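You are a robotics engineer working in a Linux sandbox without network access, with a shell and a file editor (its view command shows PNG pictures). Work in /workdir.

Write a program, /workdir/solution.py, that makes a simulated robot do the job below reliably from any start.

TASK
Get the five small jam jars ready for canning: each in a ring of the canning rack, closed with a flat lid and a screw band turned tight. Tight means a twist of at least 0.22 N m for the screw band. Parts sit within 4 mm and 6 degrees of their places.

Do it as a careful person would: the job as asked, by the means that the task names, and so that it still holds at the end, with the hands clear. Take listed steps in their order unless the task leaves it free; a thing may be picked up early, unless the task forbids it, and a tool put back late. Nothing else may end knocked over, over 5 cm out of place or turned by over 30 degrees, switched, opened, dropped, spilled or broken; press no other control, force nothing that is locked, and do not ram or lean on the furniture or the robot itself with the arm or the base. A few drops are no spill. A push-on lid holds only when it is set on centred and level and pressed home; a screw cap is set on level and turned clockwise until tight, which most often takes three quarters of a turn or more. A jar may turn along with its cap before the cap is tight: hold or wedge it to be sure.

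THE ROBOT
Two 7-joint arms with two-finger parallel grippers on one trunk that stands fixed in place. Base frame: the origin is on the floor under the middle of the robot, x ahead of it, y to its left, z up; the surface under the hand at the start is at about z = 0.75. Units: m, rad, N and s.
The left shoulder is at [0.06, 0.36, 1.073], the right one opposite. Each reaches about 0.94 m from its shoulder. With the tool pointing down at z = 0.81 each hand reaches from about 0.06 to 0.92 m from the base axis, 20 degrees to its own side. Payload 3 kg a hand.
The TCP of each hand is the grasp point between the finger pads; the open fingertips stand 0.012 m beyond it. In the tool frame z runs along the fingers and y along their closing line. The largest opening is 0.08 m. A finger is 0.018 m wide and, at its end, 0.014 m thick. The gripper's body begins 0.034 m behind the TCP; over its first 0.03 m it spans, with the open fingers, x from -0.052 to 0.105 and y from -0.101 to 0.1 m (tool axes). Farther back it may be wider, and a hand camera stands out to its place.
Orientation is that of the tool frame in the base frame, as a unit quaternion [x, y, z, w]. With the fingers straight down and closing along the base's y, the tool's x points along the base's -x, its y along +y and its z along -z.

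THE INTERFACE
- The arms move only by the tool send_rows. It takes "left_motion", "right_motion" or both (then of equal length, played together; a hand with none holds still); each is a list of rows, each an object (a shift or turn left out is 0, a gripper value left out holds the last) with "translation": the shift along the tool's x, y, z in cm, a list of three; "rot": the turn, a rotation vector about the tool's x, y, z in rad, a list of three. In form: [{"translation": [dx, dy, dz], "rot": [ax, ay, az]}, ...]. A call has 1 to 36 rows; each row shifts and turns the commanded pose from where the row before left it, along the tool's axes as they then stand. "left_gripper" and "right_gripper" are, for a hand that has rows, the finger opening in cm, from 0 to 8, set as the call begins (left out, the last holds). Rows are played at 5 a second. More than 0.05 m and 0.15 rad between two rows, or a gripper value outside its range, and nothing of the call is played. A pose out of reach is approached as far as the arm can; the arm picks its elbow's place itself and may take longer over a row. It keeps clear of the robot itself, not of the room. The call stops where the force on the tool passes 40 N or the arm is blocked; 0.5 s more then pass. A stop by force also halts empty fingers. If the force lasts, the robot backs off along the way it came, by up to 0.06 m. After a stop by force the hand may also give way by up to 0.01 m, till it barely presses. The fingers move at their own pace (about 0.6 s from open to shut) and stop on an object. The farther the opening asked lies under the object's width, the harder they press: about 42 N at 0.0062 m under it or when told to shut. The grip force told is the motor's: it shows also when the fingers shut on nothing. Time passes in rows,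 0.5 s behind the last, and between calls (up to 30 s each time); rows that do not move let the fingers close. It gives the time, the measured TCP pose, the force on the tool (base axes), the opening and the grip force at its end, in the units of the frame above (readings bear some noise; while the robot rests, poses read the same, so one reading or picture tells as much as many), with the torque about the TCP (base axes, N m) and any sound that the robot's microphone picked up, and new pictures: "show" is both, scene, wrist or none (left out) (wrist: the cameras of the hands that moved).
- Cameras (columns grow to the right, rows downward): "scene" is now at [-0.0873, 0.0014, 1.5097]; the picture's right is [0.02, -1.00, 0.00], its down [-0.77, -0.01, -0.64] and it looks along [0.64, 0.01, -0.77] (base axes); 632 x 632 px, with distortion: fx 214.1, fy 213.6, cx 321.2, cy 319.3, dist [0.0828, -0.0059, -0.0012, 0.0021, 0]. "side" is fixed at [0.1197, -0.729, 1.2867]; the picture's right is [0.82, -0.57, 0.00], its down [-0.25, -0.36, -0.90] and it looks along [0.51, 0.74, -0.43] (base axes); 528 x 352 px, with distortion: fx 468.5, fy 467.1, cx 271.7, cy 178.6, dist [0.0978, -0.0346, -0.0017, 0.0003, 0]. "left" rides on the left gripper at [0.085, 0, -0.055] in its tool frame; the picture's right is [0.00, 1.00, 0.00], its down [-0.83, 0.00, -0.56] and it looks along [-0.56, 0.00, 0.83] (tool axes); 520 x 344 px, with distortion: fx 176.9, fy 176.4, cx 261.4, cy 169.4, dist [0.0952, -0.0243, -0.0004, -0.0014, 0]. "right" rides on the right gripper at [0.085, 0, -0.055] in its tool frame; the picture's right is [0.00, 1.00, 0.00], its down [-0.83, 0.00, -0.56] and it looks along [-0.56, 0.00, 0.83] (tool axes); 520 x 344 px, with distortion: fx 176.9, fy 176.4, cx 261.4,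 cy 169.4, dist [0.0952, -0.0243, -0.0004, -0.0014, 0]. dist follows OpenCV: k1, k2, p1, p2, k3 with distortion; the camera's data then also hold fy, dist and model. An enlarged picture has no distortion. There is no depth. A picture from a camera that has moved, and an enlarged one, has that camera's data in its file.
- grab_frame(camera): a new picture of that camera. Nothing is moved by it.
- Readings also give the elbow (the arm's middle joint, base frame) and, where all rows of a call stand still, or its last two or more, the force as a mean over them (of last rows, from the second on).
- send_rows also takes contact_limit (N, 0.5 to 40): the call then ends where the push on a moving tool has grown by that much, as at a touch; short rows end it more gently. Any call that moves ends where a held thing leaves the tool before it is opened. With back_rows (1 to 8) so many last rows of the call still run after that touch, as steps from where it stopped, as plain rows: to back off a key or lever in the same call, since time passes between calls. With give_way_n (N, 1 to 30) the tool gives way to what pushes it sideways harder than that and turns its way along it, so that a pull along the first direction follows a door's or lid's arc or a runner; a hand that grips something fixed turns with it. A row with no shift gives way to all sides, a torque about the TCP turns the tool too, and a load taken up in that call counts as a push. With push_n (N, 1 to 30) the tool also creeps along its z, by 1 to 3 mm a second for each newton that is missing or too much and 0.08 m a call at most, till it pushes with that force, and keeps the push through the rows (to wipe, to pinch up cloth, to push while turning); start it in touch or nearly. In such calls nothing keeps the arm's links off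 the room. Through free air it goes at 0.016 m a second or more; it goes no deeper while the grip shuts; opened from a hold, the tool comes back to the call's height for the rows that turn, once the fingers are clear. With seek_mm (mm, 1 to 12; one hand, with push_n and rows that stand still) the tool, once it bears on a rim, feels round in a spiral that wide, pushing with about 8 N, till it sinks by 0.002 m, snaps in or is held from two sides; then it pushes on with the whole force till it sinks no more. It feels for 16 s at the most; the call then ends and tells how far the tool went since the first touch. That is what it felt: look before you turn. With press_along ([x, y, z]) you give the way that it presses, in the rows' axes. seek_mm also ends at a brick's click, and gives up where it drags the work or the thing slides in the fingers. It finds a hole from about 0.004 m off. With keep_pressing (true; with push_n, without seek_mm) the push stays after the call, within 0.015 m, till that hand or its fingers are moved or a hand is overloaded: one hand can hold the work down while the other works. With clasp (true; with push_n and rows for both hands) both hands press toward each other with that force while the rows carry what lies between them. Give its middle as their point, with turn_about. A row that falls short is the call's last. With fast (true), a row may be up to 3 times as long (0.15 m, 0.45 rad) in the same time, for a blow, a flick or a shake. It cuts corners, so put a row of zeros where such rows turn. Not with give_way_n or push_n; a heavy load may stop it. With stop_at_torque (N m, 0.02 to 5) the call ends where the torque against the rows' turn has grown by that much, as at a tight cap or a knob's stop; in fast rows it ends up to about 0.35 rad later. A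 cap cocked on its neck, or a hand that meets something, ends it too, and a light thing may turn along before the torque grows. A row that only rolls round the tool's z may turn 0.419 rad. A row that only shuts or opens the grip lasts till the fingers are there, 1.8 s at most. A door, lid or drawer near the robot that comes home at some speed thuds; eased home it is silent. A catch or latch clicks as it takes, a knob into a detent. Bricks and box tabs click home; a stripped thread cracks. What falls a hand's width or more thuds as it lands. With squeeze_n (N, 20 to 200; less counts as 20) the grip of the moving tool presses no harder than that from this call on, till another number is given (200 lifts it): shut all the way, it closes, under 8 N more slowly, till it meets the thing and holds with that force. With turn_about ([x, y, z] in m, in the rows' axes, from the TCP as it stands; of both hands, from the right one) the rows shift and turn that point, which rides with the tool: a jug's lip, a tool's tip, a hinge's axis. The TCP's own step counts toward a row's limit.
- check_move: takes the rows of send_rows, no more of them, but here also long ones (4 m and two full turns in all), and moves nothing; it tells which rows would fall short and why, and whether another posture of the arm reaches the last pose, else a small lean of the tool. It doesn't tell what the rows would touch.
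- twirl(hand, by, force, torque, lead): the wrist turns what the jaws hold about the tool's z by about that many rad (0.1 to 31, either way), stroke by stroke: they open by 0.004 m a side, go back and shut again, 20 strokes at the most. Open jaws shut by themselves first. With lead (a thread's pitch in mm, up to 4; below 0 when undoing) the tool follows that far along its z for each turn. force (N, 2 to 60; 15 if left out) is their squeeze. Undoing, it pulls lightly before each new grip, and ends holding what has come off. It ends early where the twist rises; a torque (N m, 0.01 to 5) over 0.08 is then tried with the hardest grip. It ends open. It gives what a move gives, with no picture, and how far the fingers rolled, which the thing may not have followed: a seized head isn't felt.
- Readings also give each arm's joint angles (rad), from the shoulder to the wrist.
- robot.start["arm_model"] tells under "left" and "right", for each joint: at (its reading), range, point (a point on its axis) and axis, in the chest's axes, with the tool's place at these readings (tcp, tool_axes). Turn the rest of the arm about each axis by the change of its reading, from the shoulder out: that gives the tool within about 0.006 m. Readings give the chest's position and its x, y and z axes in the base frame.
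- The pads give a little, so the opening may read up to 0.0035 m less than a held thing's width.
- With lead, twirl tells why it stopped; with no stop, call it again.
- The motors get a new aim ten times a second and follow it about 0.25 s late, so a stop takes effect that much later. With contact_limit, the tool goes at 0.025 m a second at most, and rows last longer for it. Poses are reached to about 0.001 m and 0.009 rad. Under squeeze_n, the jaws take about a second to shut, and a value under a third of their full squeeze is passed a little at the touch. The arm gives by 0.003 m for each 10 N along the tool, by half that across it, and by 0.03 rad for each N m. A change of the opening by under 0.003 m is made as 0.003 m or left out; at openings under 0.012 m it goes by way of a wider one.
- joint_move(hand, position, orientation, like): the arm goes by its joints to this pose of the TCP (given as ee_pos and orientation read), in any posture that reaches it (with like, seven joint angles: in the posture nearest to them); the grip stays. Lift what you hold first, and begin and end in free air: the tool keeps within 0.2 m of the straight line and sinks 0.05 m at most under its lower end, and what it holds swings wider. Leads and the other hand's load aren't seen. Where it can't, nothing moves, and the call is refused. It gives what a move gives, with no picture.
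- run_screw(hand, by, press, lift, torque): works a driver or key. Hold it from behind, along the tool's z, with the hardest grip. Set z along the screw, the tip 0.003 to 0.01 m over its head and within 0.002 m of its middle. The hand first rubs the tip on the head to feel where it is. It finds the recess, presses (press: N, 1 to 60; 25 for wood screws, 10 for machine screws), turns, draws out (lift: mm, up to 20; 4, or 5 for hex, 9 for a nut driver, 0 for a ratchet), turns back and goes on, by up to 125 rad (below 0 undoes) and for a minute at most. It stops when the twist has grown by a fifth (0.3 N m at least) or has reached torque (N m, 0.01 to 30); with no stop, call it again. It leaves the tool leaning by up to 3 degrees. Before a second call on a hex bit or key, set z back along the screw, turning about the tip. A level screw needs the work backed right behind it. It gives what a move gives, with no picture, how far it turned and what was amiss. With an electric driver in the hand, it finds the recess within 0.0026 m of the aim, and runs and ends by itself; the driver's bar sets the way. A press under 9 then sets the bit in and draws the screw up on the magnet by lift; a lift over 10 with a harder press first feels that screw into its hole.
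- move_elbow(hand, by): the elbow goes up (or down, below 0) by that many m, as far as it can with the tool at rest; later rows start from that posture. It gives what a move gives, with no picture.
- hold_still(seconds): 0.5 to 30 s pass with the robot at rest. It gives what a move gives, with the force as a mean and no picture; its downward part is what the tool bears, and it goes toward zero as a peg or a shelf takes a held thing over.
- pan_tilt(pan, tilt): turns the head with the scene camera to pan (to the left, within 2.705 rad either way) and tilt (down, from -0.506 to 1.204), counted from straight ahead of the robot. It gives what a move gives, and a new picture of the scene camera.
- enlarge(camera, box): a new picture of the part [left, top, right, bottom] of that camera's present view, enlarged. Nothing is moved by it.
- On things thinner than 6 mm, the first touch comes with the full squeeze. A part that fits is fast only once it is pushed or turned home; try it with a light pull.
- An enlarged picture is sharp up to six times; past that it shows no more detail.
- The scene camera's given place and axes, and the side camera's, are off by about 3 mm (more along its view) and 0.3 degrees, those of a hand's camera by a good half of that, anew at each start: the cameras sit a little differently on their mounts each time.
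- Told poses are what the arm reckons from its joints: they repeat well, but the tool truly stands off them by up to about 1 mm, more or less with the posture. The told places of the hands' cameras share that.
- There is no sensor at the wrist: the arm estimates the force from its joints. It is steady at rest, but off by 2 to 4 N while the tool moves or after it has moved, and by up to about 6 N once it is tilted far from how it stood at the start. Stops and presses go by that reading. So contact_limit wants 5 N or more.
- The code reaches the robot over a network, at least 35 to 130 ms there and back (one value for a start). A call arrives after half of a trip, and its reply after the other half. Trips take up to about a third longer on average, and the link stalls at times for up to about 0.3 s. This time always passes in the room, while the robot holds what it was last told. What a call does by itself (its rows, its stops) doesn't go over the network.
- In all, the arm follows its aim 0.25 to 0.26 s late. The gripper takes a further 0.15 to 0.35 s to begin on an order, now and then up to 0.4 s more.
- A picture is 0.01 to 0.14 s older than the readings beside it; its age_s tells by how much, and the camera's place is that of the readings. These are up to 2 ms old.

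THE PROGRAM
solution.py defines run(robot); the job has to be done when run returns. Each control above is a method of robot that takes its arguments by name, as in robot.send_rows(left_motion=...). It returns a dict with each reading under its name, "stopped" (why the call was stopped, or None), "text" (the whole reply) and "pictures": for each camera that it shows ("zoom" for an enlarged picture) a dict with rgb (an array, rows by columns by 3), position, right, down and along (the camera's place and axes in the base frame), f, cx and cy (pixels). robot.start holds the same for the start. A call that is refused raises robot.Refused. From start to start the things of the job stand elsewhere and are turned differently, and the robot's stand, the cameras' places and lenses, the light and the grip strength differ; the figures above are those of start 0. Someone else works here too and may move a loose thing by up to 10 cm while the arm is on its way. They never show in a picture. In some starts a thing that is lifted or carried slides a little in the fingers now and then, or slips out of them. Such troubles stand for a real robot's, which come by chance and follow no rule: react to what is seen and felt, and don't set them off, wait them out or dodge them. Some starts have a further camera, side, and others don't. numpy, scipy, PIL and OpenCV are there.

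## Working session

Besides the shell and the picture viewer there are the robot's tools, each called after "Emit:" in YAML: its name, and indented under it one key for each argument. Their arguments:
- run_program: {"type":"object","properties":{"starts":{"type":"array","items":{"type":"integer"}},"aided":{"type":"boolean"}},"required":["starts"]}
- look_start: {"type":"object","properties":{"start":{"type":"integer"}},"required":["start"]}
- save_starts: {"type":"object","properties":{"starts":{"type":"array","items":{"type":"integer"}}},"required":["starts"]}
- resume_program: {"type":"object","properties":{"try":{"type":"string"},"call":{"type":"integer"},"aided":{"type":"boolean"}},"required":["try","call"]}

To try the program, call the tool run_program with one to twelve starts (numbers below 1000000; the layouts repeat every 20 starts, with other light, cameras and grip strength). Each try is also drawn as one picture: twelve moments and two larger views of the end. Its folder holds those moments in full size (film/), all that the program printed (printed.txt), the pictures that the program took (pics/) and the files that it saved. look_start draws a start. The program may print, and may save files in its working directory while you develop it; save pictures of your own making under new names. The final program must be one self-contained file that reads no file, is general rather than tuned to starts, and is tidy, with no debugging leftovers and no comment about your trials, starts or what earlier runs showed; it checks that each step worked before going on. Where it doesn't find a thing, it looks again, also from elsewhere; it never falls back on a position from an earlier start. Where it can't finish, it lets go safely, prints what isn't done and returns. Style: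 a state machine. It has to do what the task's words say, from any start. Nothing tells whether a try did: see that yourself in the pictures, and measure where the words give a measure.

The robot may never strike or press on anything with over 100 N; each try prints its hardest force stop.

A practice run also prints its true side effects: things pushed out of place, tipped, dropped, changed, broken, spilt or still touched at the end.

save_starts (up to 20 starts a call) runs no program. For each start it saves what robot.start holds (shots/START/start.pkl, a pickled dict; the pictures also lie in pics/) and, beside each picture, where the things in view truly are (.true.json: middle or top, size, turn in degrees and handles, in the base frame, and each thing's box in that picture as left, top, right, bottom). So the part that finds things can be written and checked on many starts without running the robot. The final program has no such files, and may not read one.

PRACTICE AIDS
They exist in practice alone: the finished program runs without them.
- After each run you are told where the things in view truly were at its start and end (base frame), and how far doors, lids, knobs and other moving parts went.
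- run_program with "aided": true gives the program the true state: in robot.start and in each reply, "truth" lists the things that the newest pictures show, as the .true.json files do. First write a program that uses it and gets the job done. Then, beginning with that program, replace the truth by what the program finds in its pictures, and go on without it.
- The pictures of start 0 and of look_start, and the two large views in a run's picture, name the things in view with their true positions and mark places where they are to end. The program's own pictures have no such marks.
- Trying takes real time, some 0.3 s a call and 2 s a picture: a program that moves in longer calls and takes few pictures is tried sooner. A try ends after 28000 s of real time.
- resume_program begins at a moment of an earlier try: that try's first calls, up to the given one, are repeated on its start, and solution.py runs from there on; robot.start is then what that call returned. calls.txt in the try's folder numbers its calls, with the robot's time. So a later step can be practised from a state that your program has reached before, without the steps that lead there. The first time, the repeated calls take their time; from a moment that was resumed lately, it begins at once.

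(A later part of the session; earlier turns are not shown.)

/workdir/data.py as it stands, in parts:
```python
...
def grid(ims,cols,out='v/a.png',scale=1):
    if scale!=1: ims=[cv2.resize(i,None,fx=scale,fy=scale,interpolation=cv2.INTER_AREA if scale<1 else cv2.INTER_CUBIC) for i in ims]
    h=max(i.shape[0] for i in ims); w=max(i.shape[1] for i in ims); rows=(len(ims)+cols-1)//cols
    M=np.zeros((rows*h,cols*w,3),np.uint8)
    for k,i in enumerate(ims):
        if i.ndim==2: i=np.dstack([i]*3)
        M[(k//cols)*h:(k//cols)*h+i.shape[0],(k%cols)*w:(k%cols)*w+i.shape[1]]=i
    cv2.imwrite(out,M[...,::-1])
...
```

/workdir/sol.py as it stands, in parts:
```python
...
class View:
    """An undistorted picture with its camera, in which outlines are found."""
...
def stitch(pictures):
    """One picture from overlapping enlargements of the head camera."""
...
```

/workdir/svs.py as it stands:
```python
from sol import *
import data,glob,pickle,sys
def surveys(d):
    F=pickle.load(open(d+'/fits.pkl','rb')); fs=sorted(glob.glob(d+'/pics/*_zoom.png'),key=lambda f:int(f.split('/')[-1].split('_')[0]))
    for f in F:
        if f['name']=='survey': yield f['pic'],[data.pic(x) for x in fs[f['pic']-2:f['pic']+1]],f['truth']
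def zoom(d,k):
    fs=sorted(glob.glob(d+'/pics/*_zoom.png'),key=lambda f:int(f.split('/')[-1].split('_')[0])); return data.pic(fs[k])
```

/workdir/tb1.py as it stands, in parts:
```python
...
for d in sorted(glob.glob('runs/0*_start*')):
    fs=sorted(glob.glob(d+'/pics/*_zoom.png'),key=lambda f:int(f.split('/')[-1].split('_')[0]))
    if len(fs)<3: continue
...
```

View /workdir/v/a.png

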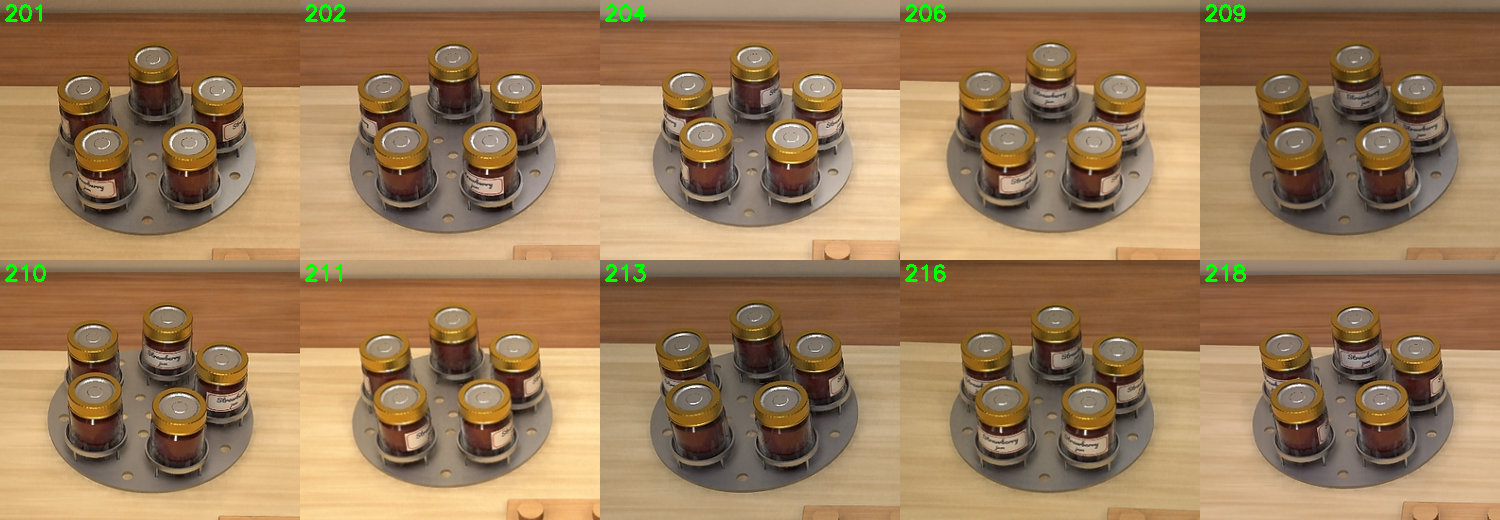

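```bash
cd /workdir; sed -n '/^class Job/,$p' solution.py
```

```text
class Job:
    """The state machine.  Each state does one step, checks it and names the next state."""

    def __init__(self, robot):
        self.robot = robot
        self.readings = dict(robot.start)
        self.left, self.right = (Hand(robot, side, self.readings) for side in ("left", "right"))
        self.hands = (self.left, self.right)
        self.seen = self.head_lens = self.jar = None
        self.misses = []
        self.troubles = self.searches = self.jars_done = 0

    def run(self):
        state = self.survey
        while state is not None and self.troubles < MAX_TROUBLES + 5:
            give_up = self.troubles >= MAX_TROUBLES or self.readings["time_s"] > MAX_TIME
            if give_up and state in (self.survey, self.take_lid, self.check_lid, self.take_band):
                state = self.finish
            try:
                state = state()
            except Exception as trouble:
                self.note(trouble)
                if state == self.tighten:
                    self.misses.append(self.jar.middle)
                state = self.recover
        if self.jars_done == JARS:
            print("All five jars stand closed in the rack.")
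        else:
            print(f"Not done: {JARS - self.jars_done} of the jars are not closed and in the rack.")

    def note(self, trouble):
        print("Trouble:", trouble)
        self.troubles += 1

    # ------------------------------------------------------------ states

    def survey(self):
        """Looks over the table with the head camera."""
        for hand in self.hands:
            self.park(hand)
        if self.head_lens is None:
            self.head_lens = self.robot.pan_tilt(pan=0.0, tilt=0.8)["pictures"]["scene"]
        f, cx, cy = (self.head_lens[key] for key in ("f", "cx", "cy"))
        boxes = [[int(v) for v in (cx + f * u, cy - f * 0.27, cx + f * (u + 0.6), cy + f * 0.33)] for u in (-0.8, -0.3, 0.2)]
        pictures = [self.robot.enlarge(camera="scene", box=box)["pictures"]["zoom"] for box in boxes]
        seen = Survey(View(stitch(pictures)), self.seen)
        if seen.rack.quality < 0.15:
            raise Trouble("the rack does not show")
        self.seen = seen
        all_show = len(seen.racked) == self.jars_done and self.jars_done + len(seen.all(*JAR_KINDS)) >= JARS
        return self.choose_jar if all_show else self.inspect

    def inspect(self):
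        """Sees from close by which rings hold a closed jar all the way down, and which jars lie on the rack."""
        self.see_rack(self.left)
        seated, astray = [], []
        for place in ring_places(self.seen.rack):
            view = self.look_at(self.left, place + 0.04 * UP, 0.06)
            if stands_in_ring(view, place):
                seated.append(place)
                continue
            jar = jar_on_rack(view, place)
            if jar is not None and not any_near(jar.middle, [other.middle for other in astray], 0.04):
                astray.append(jar)
        astray = [jar for jar in astray if not any_near(jar.middle, seated, 0.04)]
        taken = seated + [jar.middle for jar in astray]
        self.seen.things = astray + [thing for thing in self.seen.things if not any_near(thing.middle, taken, 0.045)]
        if len(seated) < self.jars_done:
            self.note("a jar does not stand in its ring")
        self.seen.racked, self.jars_done = seated, len(seated)
        return self.choose_jar

    def choose_jar(self):
        """A jar that is begun comes first, then one that is in the way."""
        if self.jars_done == JARS:
            return self.finish
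        self.jar = self.choose(JAR_KINDS, lambda jar: JAR_KINDS.index(jar.part) + norm((jar.middle - [0.4, 0, 0])[:2]))
        return self.search if self.jar is None else self.fetch_jar

    def fetch_jar(self):
        """Stands the jar upright on a free spot in front of the board."""
        if not (self.jar.stands and self.good_work_spot(self.jar.pose.p)):
            plan = self.approach(self.hands, self.jar)
            self.take(plan, self.jar)
            self.set_down(plan.hand, self.work_spot(plan.hand))
            if abs(plan.tilt) > 45 * DEG:
                return self.survey
        self.calibrate(self.right)
        self.see_jar(self.right, (-45, 45, -125)[self.missed(self.jar.middle) % 3] * DEG)
        return {OPEN_JAR: self.take_lid, LIDDED_JAR: self.check_lid, CLOSED_JAR: self.screw}[self.jar.part]

    def take_lid(self):
        lid = self.choose([LID], lambda lid: 0.5 * (lid.pose.quality < SEEN) - lid.middle[1])
        if lid is None:
            return self.search
        self.take(self.approach(self.hands, lid), lid)
        return self.put_lid if self.right.load else self.hand_over

    def put_lid(self):
        """Lets the lid go with the fingertips just over the jar's rim."""
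        hand = self.right
        self.hover(hand, lid_top, hand.roll(hand.pose))
        seat = self.holding_at(hand, self.jar.pose.point(LID_SEAT))
        seat.p[2] = self.jar.pose.p[2] + JAR_HEIGHT + FINGERTIP + 0.0012 + 0.009 * norm(seat.axis[:2])
        hand.move(seat.moved(0.004 * UP), step=0.02)
        hand.settle(seat, 0.0006)
        self.release(hand)
        self.jar.part = LIDDED_JAR
        return self.check_lid

    def check_lid(self):
        """A lid that sits askew is taken off and put on again."""
        hand = self.right
        self.travel(hand, hand.upright(self.jar.pose.point(JAR_HEIGHT + 0.05), hand.roll(hand.pose)), LID.opening)
        view = hand.look(self.jar.pose.point(JAR_HEIGHT), 0.05)
        lid = Thing(LID, find_near(view, lid_top, self.jar.pose.moved(LID_SEAT * UP), 0.018))
        if lid.pose.quality < SEEN:
            raise Trouble("the lid is not on the jar")
        neck = find_neck(view, self.jar)
        if neck.quality > 0.55:
            self.note_jar(neck)
        if lid.pose.tilt < 4.5 * DEG and any_near(lid.middle, [self.jar.pose.p], 0.003):
            return self.take_band
        self.note("the lid sits askew")
        self.take(self.plan([hand], LID, lid.pose, self.room(self.jar), [0.0], hand.roll(hand.pose)), lid)
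        self.jar.part = OPEN_JAR
        return self.put_lid

    def take_band(self):
        band = self.choose([BAND], lambda band: band.middle[0] - 0.3 * band.middle[1])
        if band is None:
            return self.search
        plan = self.approach(self.hands, band)
        self.take(plan, band)
        return self.put_band if self.right.load and not plan.tilt else self.hand_over

    def hand_over(self):
        """Lays a lid or band down where the right hand can take it straight from above."""
        hand = self.right if self.right.load else self.left
        part = hand.load.thing.part
        self.set_down(hand, self.free_spot())
        return self.take_lid if part == LID else self.take_band

    def put_band(self):
        hand = self.right
        self.hover(hand, band_top, MAX_ROLL)
        seat = self.holding_at(hand, self.jar.pose.point(BAND_SEAT))
        above = seat.moved((LID_SEAT + LID_HEIGHT + 0.003 - BAND_SEAT) * UP)
        hand.move(above, step=0.02)
        hand.settle(above)
        if hand.feel(seat, 0.01, 6, 0.002) > 0.0115:
            raise Trouble("the band does not go over the lid")
        self.jar.part = CLOSED_JAR
        self.stroke(hand, 2 * MAX_ROLL)
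        return self.screw

    def screw(self):
        """Runs the band down until it sinks no more and takes the jar along."""
        hand = self.right
        for _ in range(5):
            band = self.see_band(hand, MAX_ROLL)
            angle = max(0, band.p[2] - TABLE - BAND_SEAT) * 2 * np.pi / THREAD_PITCH + 60 * DEG
            self.close_on(hand, BAND, Thing(BAND, band), hand.upright(band.point(BAND.grip_height), MAX_ROLL))
            self.stroke(hand, min(angle, 2 * MAX_ROLL))
            if angle < 2 * MAX_ROLL:
                return self.tighten
        raise Trouble("the band does not run down")

    def tighten(self):
        """Lifts the jar by its band, holds it with the left hand and twists."""
        top, side = self.right, self.left
        roll = 125 * DEG - top.middle_yaw(self.jar.pose.p)
        self.see_band(top, roll)
        spot = self.jar.pose.p
        hold = self.side_hold(spot)
        ready = Pose(hold.point(-0.14), hold.R)
        self.travel(side, ready, MAX_OPENING)
        self.close_on(top, JAR_BY_BAND, self.jar, top.upright(self.jar.pose.point(JAR_BY_BAND.grip_height), roll))
        self.seen.things.remove(self.jar)
        top.move(top.pose.moved((hold.p[2] - 0.027 - TABLE) * UP), step=0.025)
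        try:
            side.move(Pose(hold.point(-0.045), hold.R))
            if side.feel(hold, 0.003, 10, 0.005) > 0.003:
                raise Trouble("the left hand met the jar")
            tight = self.twist(top, side)
        finally:
            side.grip(MAX_OPENING)
            side.move(ready)
        self.set_down(top, spot)
        if not tight:
            raise Trouble("the band is not tight")
        return self.rack

    def rack(self):
        """Stands the closed jar in the farthest free ring."""
        free = [p for p in ring_places(self.seen.rack) if not any_near(p, self.seen.racked, 0.03)]
        in_the_way = [jar.middle for jar in self.seen.all(*JAR_KINDS)]
        goal = max(free, key=lambda p: p[0] - self.missed(p) - 2 * any_near(p, in_the_way, 0.06))
        into = self.plan(self.hands, JAR_BY_BAND, Pose(goal, EYE), self.room(self.jar))
        hand = into.hand
        self.calibrate(hand)
        if not self.see_rack(hand):
            raise Trouble("the rack is not where it was")
        place = min(ring_places(self.seen.rack), key=lambda p: norm(p - goal))
        into = self.plan([hand], JAR_BY_BAND, Pose(place, EYE), self.room(self.jar))
        self.take(self.approach([hand], self.jar, JAR_BY_BAND, [into.tilt], hand.roll(into.pose)), self.jar)
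        self.carry(hand, into.pose.moved((RING_TOP + 0.008) * UP))
        self.measure_load(hand, hand.look([hand.pose.p, place], 0.045), closed_top, trusted=0.5)
        self.lower_into_ring(hand, self.holding_at(hand, place))
        self.release(hand)
        hand.move(Pose(hand.pose.point(-0.04), hand.pose.R))
        self.misses = []
        self.jars_done += 1
        return self.survey

    def search(self):
        """Looks for what the head camera does not show, with the hand cameras over the table."""
        self.searches += 1
        if self.searches > MAX_SEARCHES:
            return self.finish
        self.seen.things = [thing for thing in self.seen.things if self.missed(thing.middle) < 3]
        self.misses = []
        for hand in self.hands:
            for x, y in ((0.47, 0.42), (0.76, 0.42), (0.76, 0.05), (0.47, 0.05)):
                self.seen.add(self.look_at(hand, np.array([x, hand.sign * y, TABLE]), 0.15))
        return self.choose_jar

    def recover(self):
        """Frees both hands.  What they still hold goes back to where it came from."""
        for hand in sorted(self.hands, key=lambda hand: hand.load is not None):
            if hand.load is not None and hand.loaded:
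                try:
                    self.carry(hand, hand.load.refuge.moved(0.02 * UP))
                except Trouble as trouble:
                    self.note(trouble)
            if hand.load is not None and hand.loaded:
                hand.feel(hand.pose.moved(-0.15 * UP), 0)
            hand.load = None
            if not hand.parked:
                hand.grip(hand.opening + (0.016 if hand.loaded else 0.008))
                hand.send(hand.rows([Pose(hand.pose.point(-0.05), hand.pose.R)]))
        return self.survey

    def finish(self):
        for hand in self.hands:
            self.park(hand)

    # ------------------------------------------------------------ choosing

    def room(self, apart_from=None):
        return Room(self.seen, apart_from)

    def missed(self, p):
        """How often a step has failed at this place."""
        return sum(any_near(p, [miss], 0.04) for miss in self.misses)

    def choose(self, parts, cost):
        """The cheapest thing of these kinds.  One in front comes sooner, one where steps have failed later."""
        things = [thing for thing in self.seen.all(*parts) if self.missed(thing.middle) < 3]
        return min(things, key=lambda t: cost(t) + self.missed(t.middle) - 1.8 * (t.middle[0] < FRONT), default=None)

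    def side_hold(self, spot):
        """The left hand's pose for holding a jar that has been lifted off this spot."""
        return Pose(at_height(spot, TABLE + 0.118), turn(-95 * DEG * UP) @ turn(-85 * DEG * EYE[1]) @ DOWN)

    def elbow_room(self, spot, apart_from=None):
        return min((norm((t.middle - spot)[:2]) - 0.11 for t in self.seen.things if t is not apart_from), default=1.0)

    def work_room(self, spot):
        """The least gap that the hands have when they work at this spot.  It is below 0 where steps failed twice."""
        hold, points, room = self.side_hold(spot), hand_points(MAX_OPENING), self.room(self.jar)
        return min(self.elbow_room(spot, self.jar), self.seen.off_board(spot) - JAR_RADIUS, 0.012 - 0.008 * self.missed(spot),
                   *(room.clearance(Pose(hold.point(back), hold.R), points) for back in np.linspace(0, -0.14, 5)))

    def good_work_spot(self, p):
        return 0.36 < p[0] < 0.45 and -0.19 < p[1] < 0.11 and self.work_room(at_height(p, TABLE)) > 0

    def work_spot(self, hand):
        spots = [np.array([x, y, TABLE]) for x in (0.41, 0.38) for y in (-0.05, 0.0, -0.1, 0.05, -0.14, 0.09, -0.17)]
        room, points = self.room(), hand_points(MAX_OPENING)
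        return max(spots, key=lambda s: min(self.work_room(s), room.clearance(self.resting(hand, s), points), 0.012))

    def free_spot(self):
        spots = [np.array([x, y, TABLE]) for x in (0.43, 0.38) for y in (0.08, -0.18, 0.15, 0.0, -0.1, -0.25)]
        return max(spots, key=lambda spot: min(self.elbow_room(spot), self.seen.off_board(spot) - 0.04, 0.015))

    def plan(self, hands, grip, pose, room, tilts=None, roll=None):
        """The best way for one of these hands to hold a part in this pose."""
        if tilts is None:
            tilts = LYING_TILTS if pose.lies else GRIP_TILTS
        base, points = Pose(pose.p, swing(UP, pose.axis)), hand_points(grip.opening)
        otherwise = (0, -1.5, 1.5)[self.missed(pose.p) % 3]
        plans = []
        for hand, tilt, spin in itertools.product(hands, tilts, steps(72 if pose.lies else 36)):
            tool = base.then(grip_in_part(grip, spin, tilt))
            stretch = max(hand.stretch(tool), hand.stretch(tool.moved(0.06 * UP)))
            if tool.axis[2] > -0.72 or stretch > MAX_STRETCH or abs(hand.roll(tool)) > MAX_ROLL:
                continue
            gap = min(room.clearance(Pose(tool.point(back), tool.R), points) for back in (0, -0.03))
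            usual = hand.sign * 45 * DEG + otherwise if roll is None else roll
            second_grip = tilt < -1 or (hand is self.left and grip in (LID, BAND))
            cost = (max(0, 0.012 - gap) * 150 + max(0, 0.003 - gap) * 600 + max(0, stretch - EASY_STRETCH) * 30
                    + 0.4 * bool(tilt) + abs(tilt) + 1.5 * second_grip + 0.1 * abs(hand.roll(tool) - usual) + 0.5 * stretch)
            if gap > OVERLAP:
                plans.append(Plan(hand, grip, tool, tilt, cost))
        if not plans:
            self.misses.append(pose.p)
            raise Trouble(f"no hand gets at the {grip.name}")
        return min(plans, key=lambda plan: plan.cost)

    # ------------------------------------------------------------ moving

    def travel(self, hand, goal, opening=None):
        """Brings an empty hand to the goal, over the top of everything."""
        if points_down(goal) and points_down(hand.pose) and (hand.parked or hand.wound_up):
            self.swing_over(hand, goal)
        start, points = hand.pose, hand_points(MAX_OPENING)
        ends = [pose.moved(max(0, OVER_ALL - pose.p[2] - (points @ pose.R[2]).min()) * UP) for pose in (start, goal)]
        if norm((goal.p - start.p)[:2]) < 0.03 and norm(turn_between(start.R, goal.R)) < 0.3:
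            hand.move(goal, opening=opening)
            return
        via = []
        if points_down(start) != points_down(goal):
            way = hand.way(*ends)
            half = way[len(way) // 2]
            via = [half.moved(max(0, PAST_SHOULDER - half.p[0]) * EYE[0])]
        up, down = ([end] if end.p[2] > pose.p[2] + 0.002 else [] for end, pose in zip(ends, (start, goal)))
        hand.move(*up, *via, *down, goal, opening=opening)

    def swing_over(self, hand, goal):
        start, over = (hand.within_reach(pose.moved(max(0, SWING_HEIGHT - pose.p[2]) * UP)) for pose in (hand.pose, goal))
        if hand.pose.p[2] < SWING_HEIGHT - 0.005:
            hand.send(hand.rows([hand.pose.moved(max(0, OVER_ALL + FINGERTIP - hand.pose.p[2]) * UP), start]))
        if hand.pose.p[2] < OVER_ALL:
            raise Trouble(f"the {hand.side} hand does not come up")
        try:
            hand.swing_to(over)
        except self.robot.Refused:
            hand.move(over)

    def park(self, hand):
        if not hand.parked:
            if not points_down(hand.pose):
                self.travel(hand, hand.home)
            self.swing_over(hand, hand.home)

    def make_way_for(self, hand):
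        self.park(self.right if hand is self.left else self.left)

    def carry(self, hand, goal):
        """Brings a load to the goal as low as the things on the way allow."""
        start, room = hand.pose, self.room()
        points = np.vstack([hand_points(hand.opening), hand.load.points()])
        enough = np.clip(min(room.clearance(pose, points) for pose in (start, goal)) - 0.001, 0.005, 0.012)
        lane = [None] + [np.array([0.42, y, 0]) for y in (start.p[1], goal.p[1])]
        ways = []
        for rise, via in itertools.product(np.arange(0, 0.16, 0.015), lane):
            z = max(start.p[2], goal.p[2]) + rise
            stops = [Pose(at_height(pose.p, z), pose.R) for pose in (start, goal)]
            if via is not None:
                straight = hand.way(*stops)
                stops.insert(1, Pose(at_height(via, z), straight[len(straight) // 2].R))
            poses = [pose for a, b in zip(stops, stops[1:]) for pose in hand.way(a, b, step=0.02)]
            if max(hand.stretch(pose) for pose in poses) < MAX_STRETCH + 0.004:
                ways.append((min(room.clearance(pose, points) for pose in poses), stops))
                if ways[-1][0] > enough:
                    break
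        gap, stops = max(ways, key=lambda way: way[0], default=(-1, []))
        if gap < OVERLAP:
            raise Trouble(f"there is no free way for the {hand.load.grip.name}")
        hand.move(*stops, goal, step=0.03)

    def holding_at(self, hand, p, R=None):
        """The hand's pose that stands its load upright at p, with the least turn from R or from where it is."""
        held = Pose(p, (hand.pose.R if R is None else R) @ hand.load.in_hand.R)
        return held.upright().then(hand.load.in_hand.inverse())

    def resting(self, hand, spot):
        """The hand's pose at which its load rests on this spot."""
        tilt = hand.load.tilt
        if tilt > 45 * DEG:
            return self.holding_at(hand, spot, turn(hand.sign * 90 * DEG * UP) @ turn(tilt * EYE[1]) @ DOWN)
        if tilt < -45 * DEG:
            return Pose(spot + JAR_RADIUS * UP, turn(-hand.sign * 45 * DEG * UP) @ turn((tilt + np.pi / 2) * EYE[1]) @ DOWN)
        roll = np.clip(hand.roll(hand.pose), -2, 2)
        if abs(tilt) > 5 * DEG:   # the fingers lean toward the shoulder, which keeps the wrist bent
            roll = hand.sign * (45 if tilt > 0 else -115) * DEG
        return self.holding_at(hand, spot, turn((hand.middle_yaw(spot) + roll) * UP) @ turn(tilt * EYE[1]) @ DOWN)

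    # ------------------------------------------------------------ looking

    def look_at(self, hand, p, margin):
        """A picture of a wide place, from as steeply above it as the arm reaches."""
        self.make_way_for(hand)
        outward = turn(bearing(p - hand.shoulder) * UP)
        R = outward @ DOWN
        self.travel(hand, hand.within_reach(Pose(p + outward @ [-0.115, 0, 0.28] - R @ hand.camera.p, R)), MAX_OPENING)
        return hand.look([p, p + 0.04 * UP], margin)

    def approach(self, hands, thing, grip=None, tilts=None, roll=None):
        """Goes over the thing and looks, until it shows where a hand is about to take it."""
        room = self.room(thing)
        plan = self.plan(hands, grip or thing.part, thing.pose, room, tilts, roll)
        for _ in range(4):
            hand = self.back_from(plan)
            seen = find(hand.look([thing.pose.p, thing.pose.point(thing.part.height)], 0.06), thing)
            other = any_near(seen.middle, self.seen.racked, 0.015) or grip and (seen.part != thing.part or seen.pose.lies)
            if seen.pose.quality < SEEN or other:
                self.misses.append(thing.middle)
                raise Trouble(f"the {thing.part.name} is not where it was")
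            thing.part, thing.pose = seen.part, seen.pose if seen.pose.tilt > 5 * DEG else on_its_floor(seen)
            if thing.pose.lies:
                plan = self.plan(hands, thing.part, thing.pose, room)
                self.make_way_for(plan.hand)
                self.swing_over(plan.hand, plan.pose)
                self.back_from(plan)
                return plan
            how = FLAT_LID if thing.part == LID and thing.pose.p[2] < BOARD + 0.008 else grip or thing.part
            before, plan = plan, self.plan([hand], how, thing.pose, room, tilts, hand.roll(plan.pose))
            if norm(plan.pose.p - before.pose.p) < 0.015 and norm(turn_between(plan.pose.R, before.pose.R)) < 12 * DEG:
                return plan
        self.misses.append(thing.middle)
        raise Trouble(f"the {thing.part.name} does not show the same twice")

    def back_from(self, plan):
        """Brings the plan's hand to where it looks at the part from; not straight above it, where it shows only glare."""
        back = LOOK_BACK + max(0.0, plan.grip.height - plan.grip.grip_height)
        aside = 50 * DEG * np.sign(plan.hand.roll(plan.pose)) if 12 * DEG < plan.tilt < 45 * DEG else 0.0
        self.make_way_for(plan.hand)
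        self.travel(plan.hand, Pose(plan.pose.point(-back), plan.pose.R @ turn(aside * UP)), plan.grip.opening)
        return plan.hand

    def note_jar(self, seen):
        if seen.quality < SEEN:
            self.misses.append(self.jar.middle)
            raise Trouble("the jar is not where it stood")
        self.jar.pose = Pose(at_height(seen.p, TABLE), EYE)

    def see_jar(self, hand, roll):
        self.travel(hand, hand.upright(self.jar.pose.point(JAR_HEIGHT + 0.05), roll), MAX_OPENING)
        jar = find_standing_jar(hand.look(self.jar.pose.point(JAR_HEIGHT), 0.05), self.jar)
        self.note_jar(jar.pose)
        self.jar.part = jar.part
        return jar.pose

    def calibrate(self, hand):
        """Finds how far the hand's camera sits off its told place, from two opposite views of the jar."""
        self.make_way_for(hand)
        if hand.camera_error is not None:
            return
        (p0, R0), (p1, R1) = ((self.see_jar(hand, roll * hand.sign).p, hand.pose.R) for roll in (-90 * DEG, 90 * DEG))
        if norm(p0 - p1) > 0.014:
            raise Trouble("the jar has moved between two looks")
        self.jar.pose = Pose(at_height((p0 + p1) / 2, TABLE), EYE)
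        hand.camera_error = (R0.T @ (p0 - self.jar.pose.p) + R1.T @ (p1 - self.jar.pose.p)) / 2

    def measure_load(self, hand, view, outline, trusted=0.0):
        """Measures how the load sits between the fingers.  A fit below the trusted quality only confirms it."""
        seen = find_near(view, outline, hand.pose.then(hand.load.in_hand), rises=(0.002, 0.0, -0.002, -0.005))
        if seen.quality < FAINTLY_SEEN:
            raise Trouble(f"the {hand.load.grip.name} has moved in the fingers")
        if seen.quality > trusted:
            hand.load.in_hand = hand.pose.inverse().then(seen)

    def hover(self, hand, outline, roll):
        """Holds the load over the jar and measures both in one picture."""
        top = self.jar.pose.point(JAR_HEIGHT)
        self.carry(hand, hand.upright(top + (0.05 + hand.load.grip.grip_height) * UP, roll))
        view = hand.look([hand.pose.point(0.005), top], 0.036)
        self.measure_load(hand, view, outline)
        self.note_jar(find_neck(view, self.jar))

    def see_band(self, hand, roll):
        """Looks at the band on the jar from above."""
        goal = hand.upright(self.jar.pose.point(CLOSED_HEIGHT + 0.035), roll)
        if norm(hand.pose.p - goal.p) < 0.06:
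            hand.move(Pose(goal.p, hand.pose.R), opening=BAND.opening)
            hand.spin(roll - hand.roll(hand.pose))
        self.travel(hand, goal, BAND.opening)
        view = hand.look(self.jar.pose.point(JAR_HEIGHT), 0.05)
        band = find_near(view, band_top, self.jar.pose.moved(BAND_SEAT * UP), 0.015, (0.0, 0.005))
        band = stood_up(band, BAND_HEIGHT / 2)
        self.note_jar(band)
        return band

    def see_rack(self, hand):
        """Measures the rack from above and tells whether it showed."""
        middle = at_height(self.seen.rack.p, BOARD)
        guesses = [Pose(middle, turn(a * UP)) for a in steps(48, 2 * np.pi / JARS)]
        rack = self.look_at(hand, middle, 0.125).locate(rack_plate, guesses, 0.02, SWIVELLED, keep=5)
        shows = rack.quality > SEEN - 0.03 * len(self.seen.racked)
        if shows:
            self.seen.rack = rack
        return shows

    # ------------------------------------------------------------ taking and putting

    def close_on(self, hand, grip, thing, tool):
        """Comes down along the tool and shuts the fingers on the thing."""
        above = Pose(tool.point(-FINGERTIP - 0.01 - max(0.0, grip.height - grip.grip_height)), tool.R)
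        hand.move(above, opening=grip.opening, step=0.03)
        hand.settle(above, 0.0015)
        if hand.feel(tool, 0.003, step=0.005) > 0.003:
            self.misses.append(thing.middle)
            raise Trouble(f"the fingers met something at the {grip.name}")
        hand.settle(tool, 0.001)
        hand.grip(0)
        if not hand.holds(grip):
            self.misses.append(thing.middle)
            raise Trouble(f"the fingers did not shut on the {grip.name}")
        hand.load = Load(thing, grip, hand.pose.inverse().then(thing.pose), hand.pose)
        hand.load.in_hand.p[1] = 0.0

    def take(self, plan, thing):
        hand = plan.hand
        self.close_on(hand, plan.grip, thing, plan.pose)
        self.seen.things = [other for other in self.seen.things if other is not thing]
        hand.move(hand.pose.moved(0.025 * UP), step=0.015)

    def set_down(self, hand, spot):
        """Puts the load on this spot of the table.  A jar held from the side is turned upright on the way."""
        load, goal = hand.load, self.resting(hand, spot)
        if load.tilt > 45 * DEG:
            self.carry(hand, Pose(spot + 0.1 * UP, DOWN))
            hand.move(Pose(hand.pose.p, goal.R), goal.moved(0.02 * UP), step=0.025)
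        else:
            self.carry(hand, goal.moved(0.02 * UP))
        load.refuge = goal
        hand.feel(goal.moved(-0.006 * UP), 0.009, 6, 0.003)
        self.release(hand)
        load.thing.pose, load.thing.stands = Pose(spot, EYE), load.tilt > -45 * DEG
        self.seen.things.append(load.thing)
        hand.move(Pose(hand.pose.point(-0.05), hand.pose.R))

    def lower_into_ring(self, hand, seat):
        """Lets the held jar down.  Where it catches on the ring, tries again a little to the side."""
        for shift in [0.0] + around(0.002):
            over = seat.moved(shift + (RING_TOP + 0.001) * UP)
            hand.move(over)
            hand.settle(over)
            if hand.feel(seat.moved(shift - 0.004 * UP), 0.008) < 0.012:
                return
        raise Trouble("the jar does not go into its ring")

    def release(self, hand):
        opening, hand.load = hand.load.grip.opening, None
        hand.grip(opening)

    # ------------------------------------------------------------ screwing

    def stroke(self, hand, angle):
        """Turns the held band clockwise about its own axis, pressing it on, and lets go."""
        held, count = hand.load.in_hand, int(angle / 0.135) + 1
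        rows = [{"rot": (-held.axis * angle / count).tolist()}] * count
        hand.send(rows, push_n=SCREW_PUSH, turn_about=held.point(BAND_HEIGHT / 2).tolist())
        hand.send([{"translation": [0, 0, -100 * GIVE * SCREW_PUSH]}])
        self.release(hand)

    def twist(self, top, side):
        """Turns the band in small steps against the other hand, until that hand bears the twist."""
        def torque():
            self.readings.update(self.robot.hold_still(seconds=0.5))
            return -side.reading("torque")[2]

        start = top.pose
        for _ in range(4):
            free = torque()
            side.grip(0)
            if not side.holds(OPEN_JAR):
                raise Trouble("the left hand does not hold the jar")
            for _ in range(22):
                top.spin(-2.5 * DEG)
                loaded = torque()
                if loaded - free > TWIST:
                    break
            side.grip(MAX_OPENING)
            if loaded - max(free, torque()) > 0.9 * TWIST:
                return True
            top.move(start)
        return False


def run(robot):
    Job(robot).run()
```

```bash
cd /workdir; cat cyc.sh; ./cyc.sh 029 201 | cut -c1-400 | head -80
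```

```text
#!/bin/sh
awk '{d=$2-p; p=$2; if ($4=="enlarge") k++; if ($4=="enlarge" && q=="enlarge") {if (r!="enlarge") printf "\n#%s pic%d ",$1,k-2} else if ($4=="enlarge") printf "[%d] ",k-1; else printf "%s%.0f ", substr($4,1,1), d; r=q; q=$4}' /workdir/runs/$1_start$2/calls.txt | sed -E 's/(s[0-9] )+/. /g' | cut -c1-220; echo
j2 j2 p1 [0] 
#5 pic0 j7 . [3] . j2 . j5 [4] 
#26 pic4 j6 . [7] . [8] . [9] . [10] . [11] . [12] . [13] . [14] . [15] . [16] . [17] . h1 . h1 . h1 . j4 . [18] . [19] . j3 . [20] . [21] . [22] . j4 [23] 
#137 pic23 j5 . [26] . j3 j3 . [27] . [28] . [29] . [30] . [31] . [32] . [33] . [34] . [35] . h1 . h1 . h1 . j4 . [36] . [37] . [38] . j3 [39] 
#247 pic39 j5 . [42] . j3 j3 . [43] . [44] . [45] . [46] . [47] . [48] . [49] . [50] . [51] . h1 . h1 . h1 . j1 . [52] . [53] . [54] . j4 [55] 
#358 pic55 j3 . [58] . j2 j3 . [59] . [60] . [61] . [62] . [63] . [64] . [65] . [66] . [67] . h1 . h1 . h1 . h1 . h1 . h1 . j4 . [68] . [69] . j4 [70] 
#476 pic70 j5 . [73] . j2 . j2 [74] 
#497 pic74 j5 . [77] . [78] . [79] . h1 . h1 . h1 . j3 . [80] . [81] . j4 [82] 
#550 pic82 j5 . [85] . [86] . [87] . j1 j3 [88] 
#582 pic88 j4 . [91] s14 j3 . j2 [92] 
#602 pic92 j4 . [95] . [96] . [97] . h1 . h1 . h1 . j2 . [98] . [99] . [100] . j3 [101] 
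#659 pic101 j4 . [104] . j3 j3 . [105] . [106] . [107] . [108] . [109] . [110] . [111] . [112] . [113] . h1 . h1 . h1 . j4 . [114] . [115] . [116] . j3 [117] 
#768 pic117 
```

```bash
cd /workdir; ./cyc.sh 029 204; cat ov.py | head -40; cat > slips.py <<'E'
from ov import *
import glob
def surv(d,k):
    fs=sorted(glob.glob(d+'/pics/*_zoom.png'),key=lambda f:int(f.split('/')[-1].split('_')[0]))
    P=[data.pic(f) for f in fs[k:k+3]]
    v=View(stitch(P))
    im=np.clip(v.rgb,0,255).astype(np.uint8).copy()
    im=cv2.resize(im,(780,int(780*im.shape[0]/im.shape[1])),interpolation=cv2.INTER_AREA)
    cv2.putText(im,f'{d[-3:]} pic{k}',(4,20),0,0.7,(0,255,0),2)
    return im
ims=[surv('runs/029_start'+a.split(':')[0],int(a.split(':')[1])) for a in sys.argv[1:]]
data.grid(ims,2)
E
python3 slips.py 201:70 201:74 201:82 201:88 201:92 201:101
```

```text
j2 j2 p1 [0] 
#5 pic0 j7 . [3] . [4] . j3 j3 . [5] . [6] . [7] . [8] . [9] . [10] . [11] . j3 [12] 
#50 pic12 j6 . [15] . [16] . [17] . [18] . [19] . [20] . [21] . h1 . h1 . h1 . j4 . [22] . [23] . j3 . [24] . [25] . [26] . j3 [27] 
#145 pic27 j6 . [30] . j3 j3 . [31] . [32] . [33] . [34] . [35] . [36] . [37] . [38] . [39] . h1 . h1 . h1 . j4 . [40] . [41] . [42] . j3 [43] 
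#256 pic43 j5 . [46] . j3 j3 . [47] . [48] . [49] . [50] . [51] . [52] . [53] . [54] . [55] . h1 . h1 . h1 . j1 . [56] . [57] . [58] . j4 [59] 
#364 pic59 j5 . [62] . j3 j3 . [63] . [64] . [65] . [66] . [67] . [68] . [69] . [70] . [71] . h1 . h1 . h1 . h1 . h1 . h1 . h1 . j4 . [72] . [73] . [74] . j3 [75] 
#481 pic75 j5 . [78] . [79] . j4 j3 . [80] . [81] . [82] . [83] . [84] . [85] . [86] . [87] . [88] . [89] . h1 . h1 . h1 . h1 . j4 . [90] . [91] . j4 [92] 
#601 pic92 j4 . [95] s13 j2 . j5 [96] 
#621 pic96 j4 . [99] . [100] . [101] . h1 . h1 . h1 . j3 . [102] . [103] . [104] . j3 [105] 
#680 pic105 

from svs import *
import pickle
def fits(d): return pickle.load(open(d+'/fits.pkl','rb'))
def viewof(d,f):
    p=zoom(d,f['pic']); return View(p,f['eye']-p['position'])
def overlay(v,items,scale=2,crop=None):
    im=cv2.resize(np.clip(v.rgb*1.3,0,255).astype(np.uint8),None,fx=scale,fy=scale,interpolation=cv2.INTER_CUBIC)
    allp=[]
    for outline,pose,col in items:
        px=v.curves(outline,pose)[1]; allp.append(px)
        for q in px: cv2.circle(im,tuple(int(round((c+0.5)*scale*4-2)) for c in q),3,col,-1,cv2.LINE_AA,2)
    if crop:
        c=(np.vstack(allp).mean(0)*scale).astype(int); x0=int(np.clip(c[0]-crop,0,max(0,im.shape[1]-2*crop))); y0=int(np.clip(c[1]-crop,0,max(0,im.shape[0]-2*crop))); im=im[y0:y0+2*crop,x0:x0+2*crop]
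    return im
```

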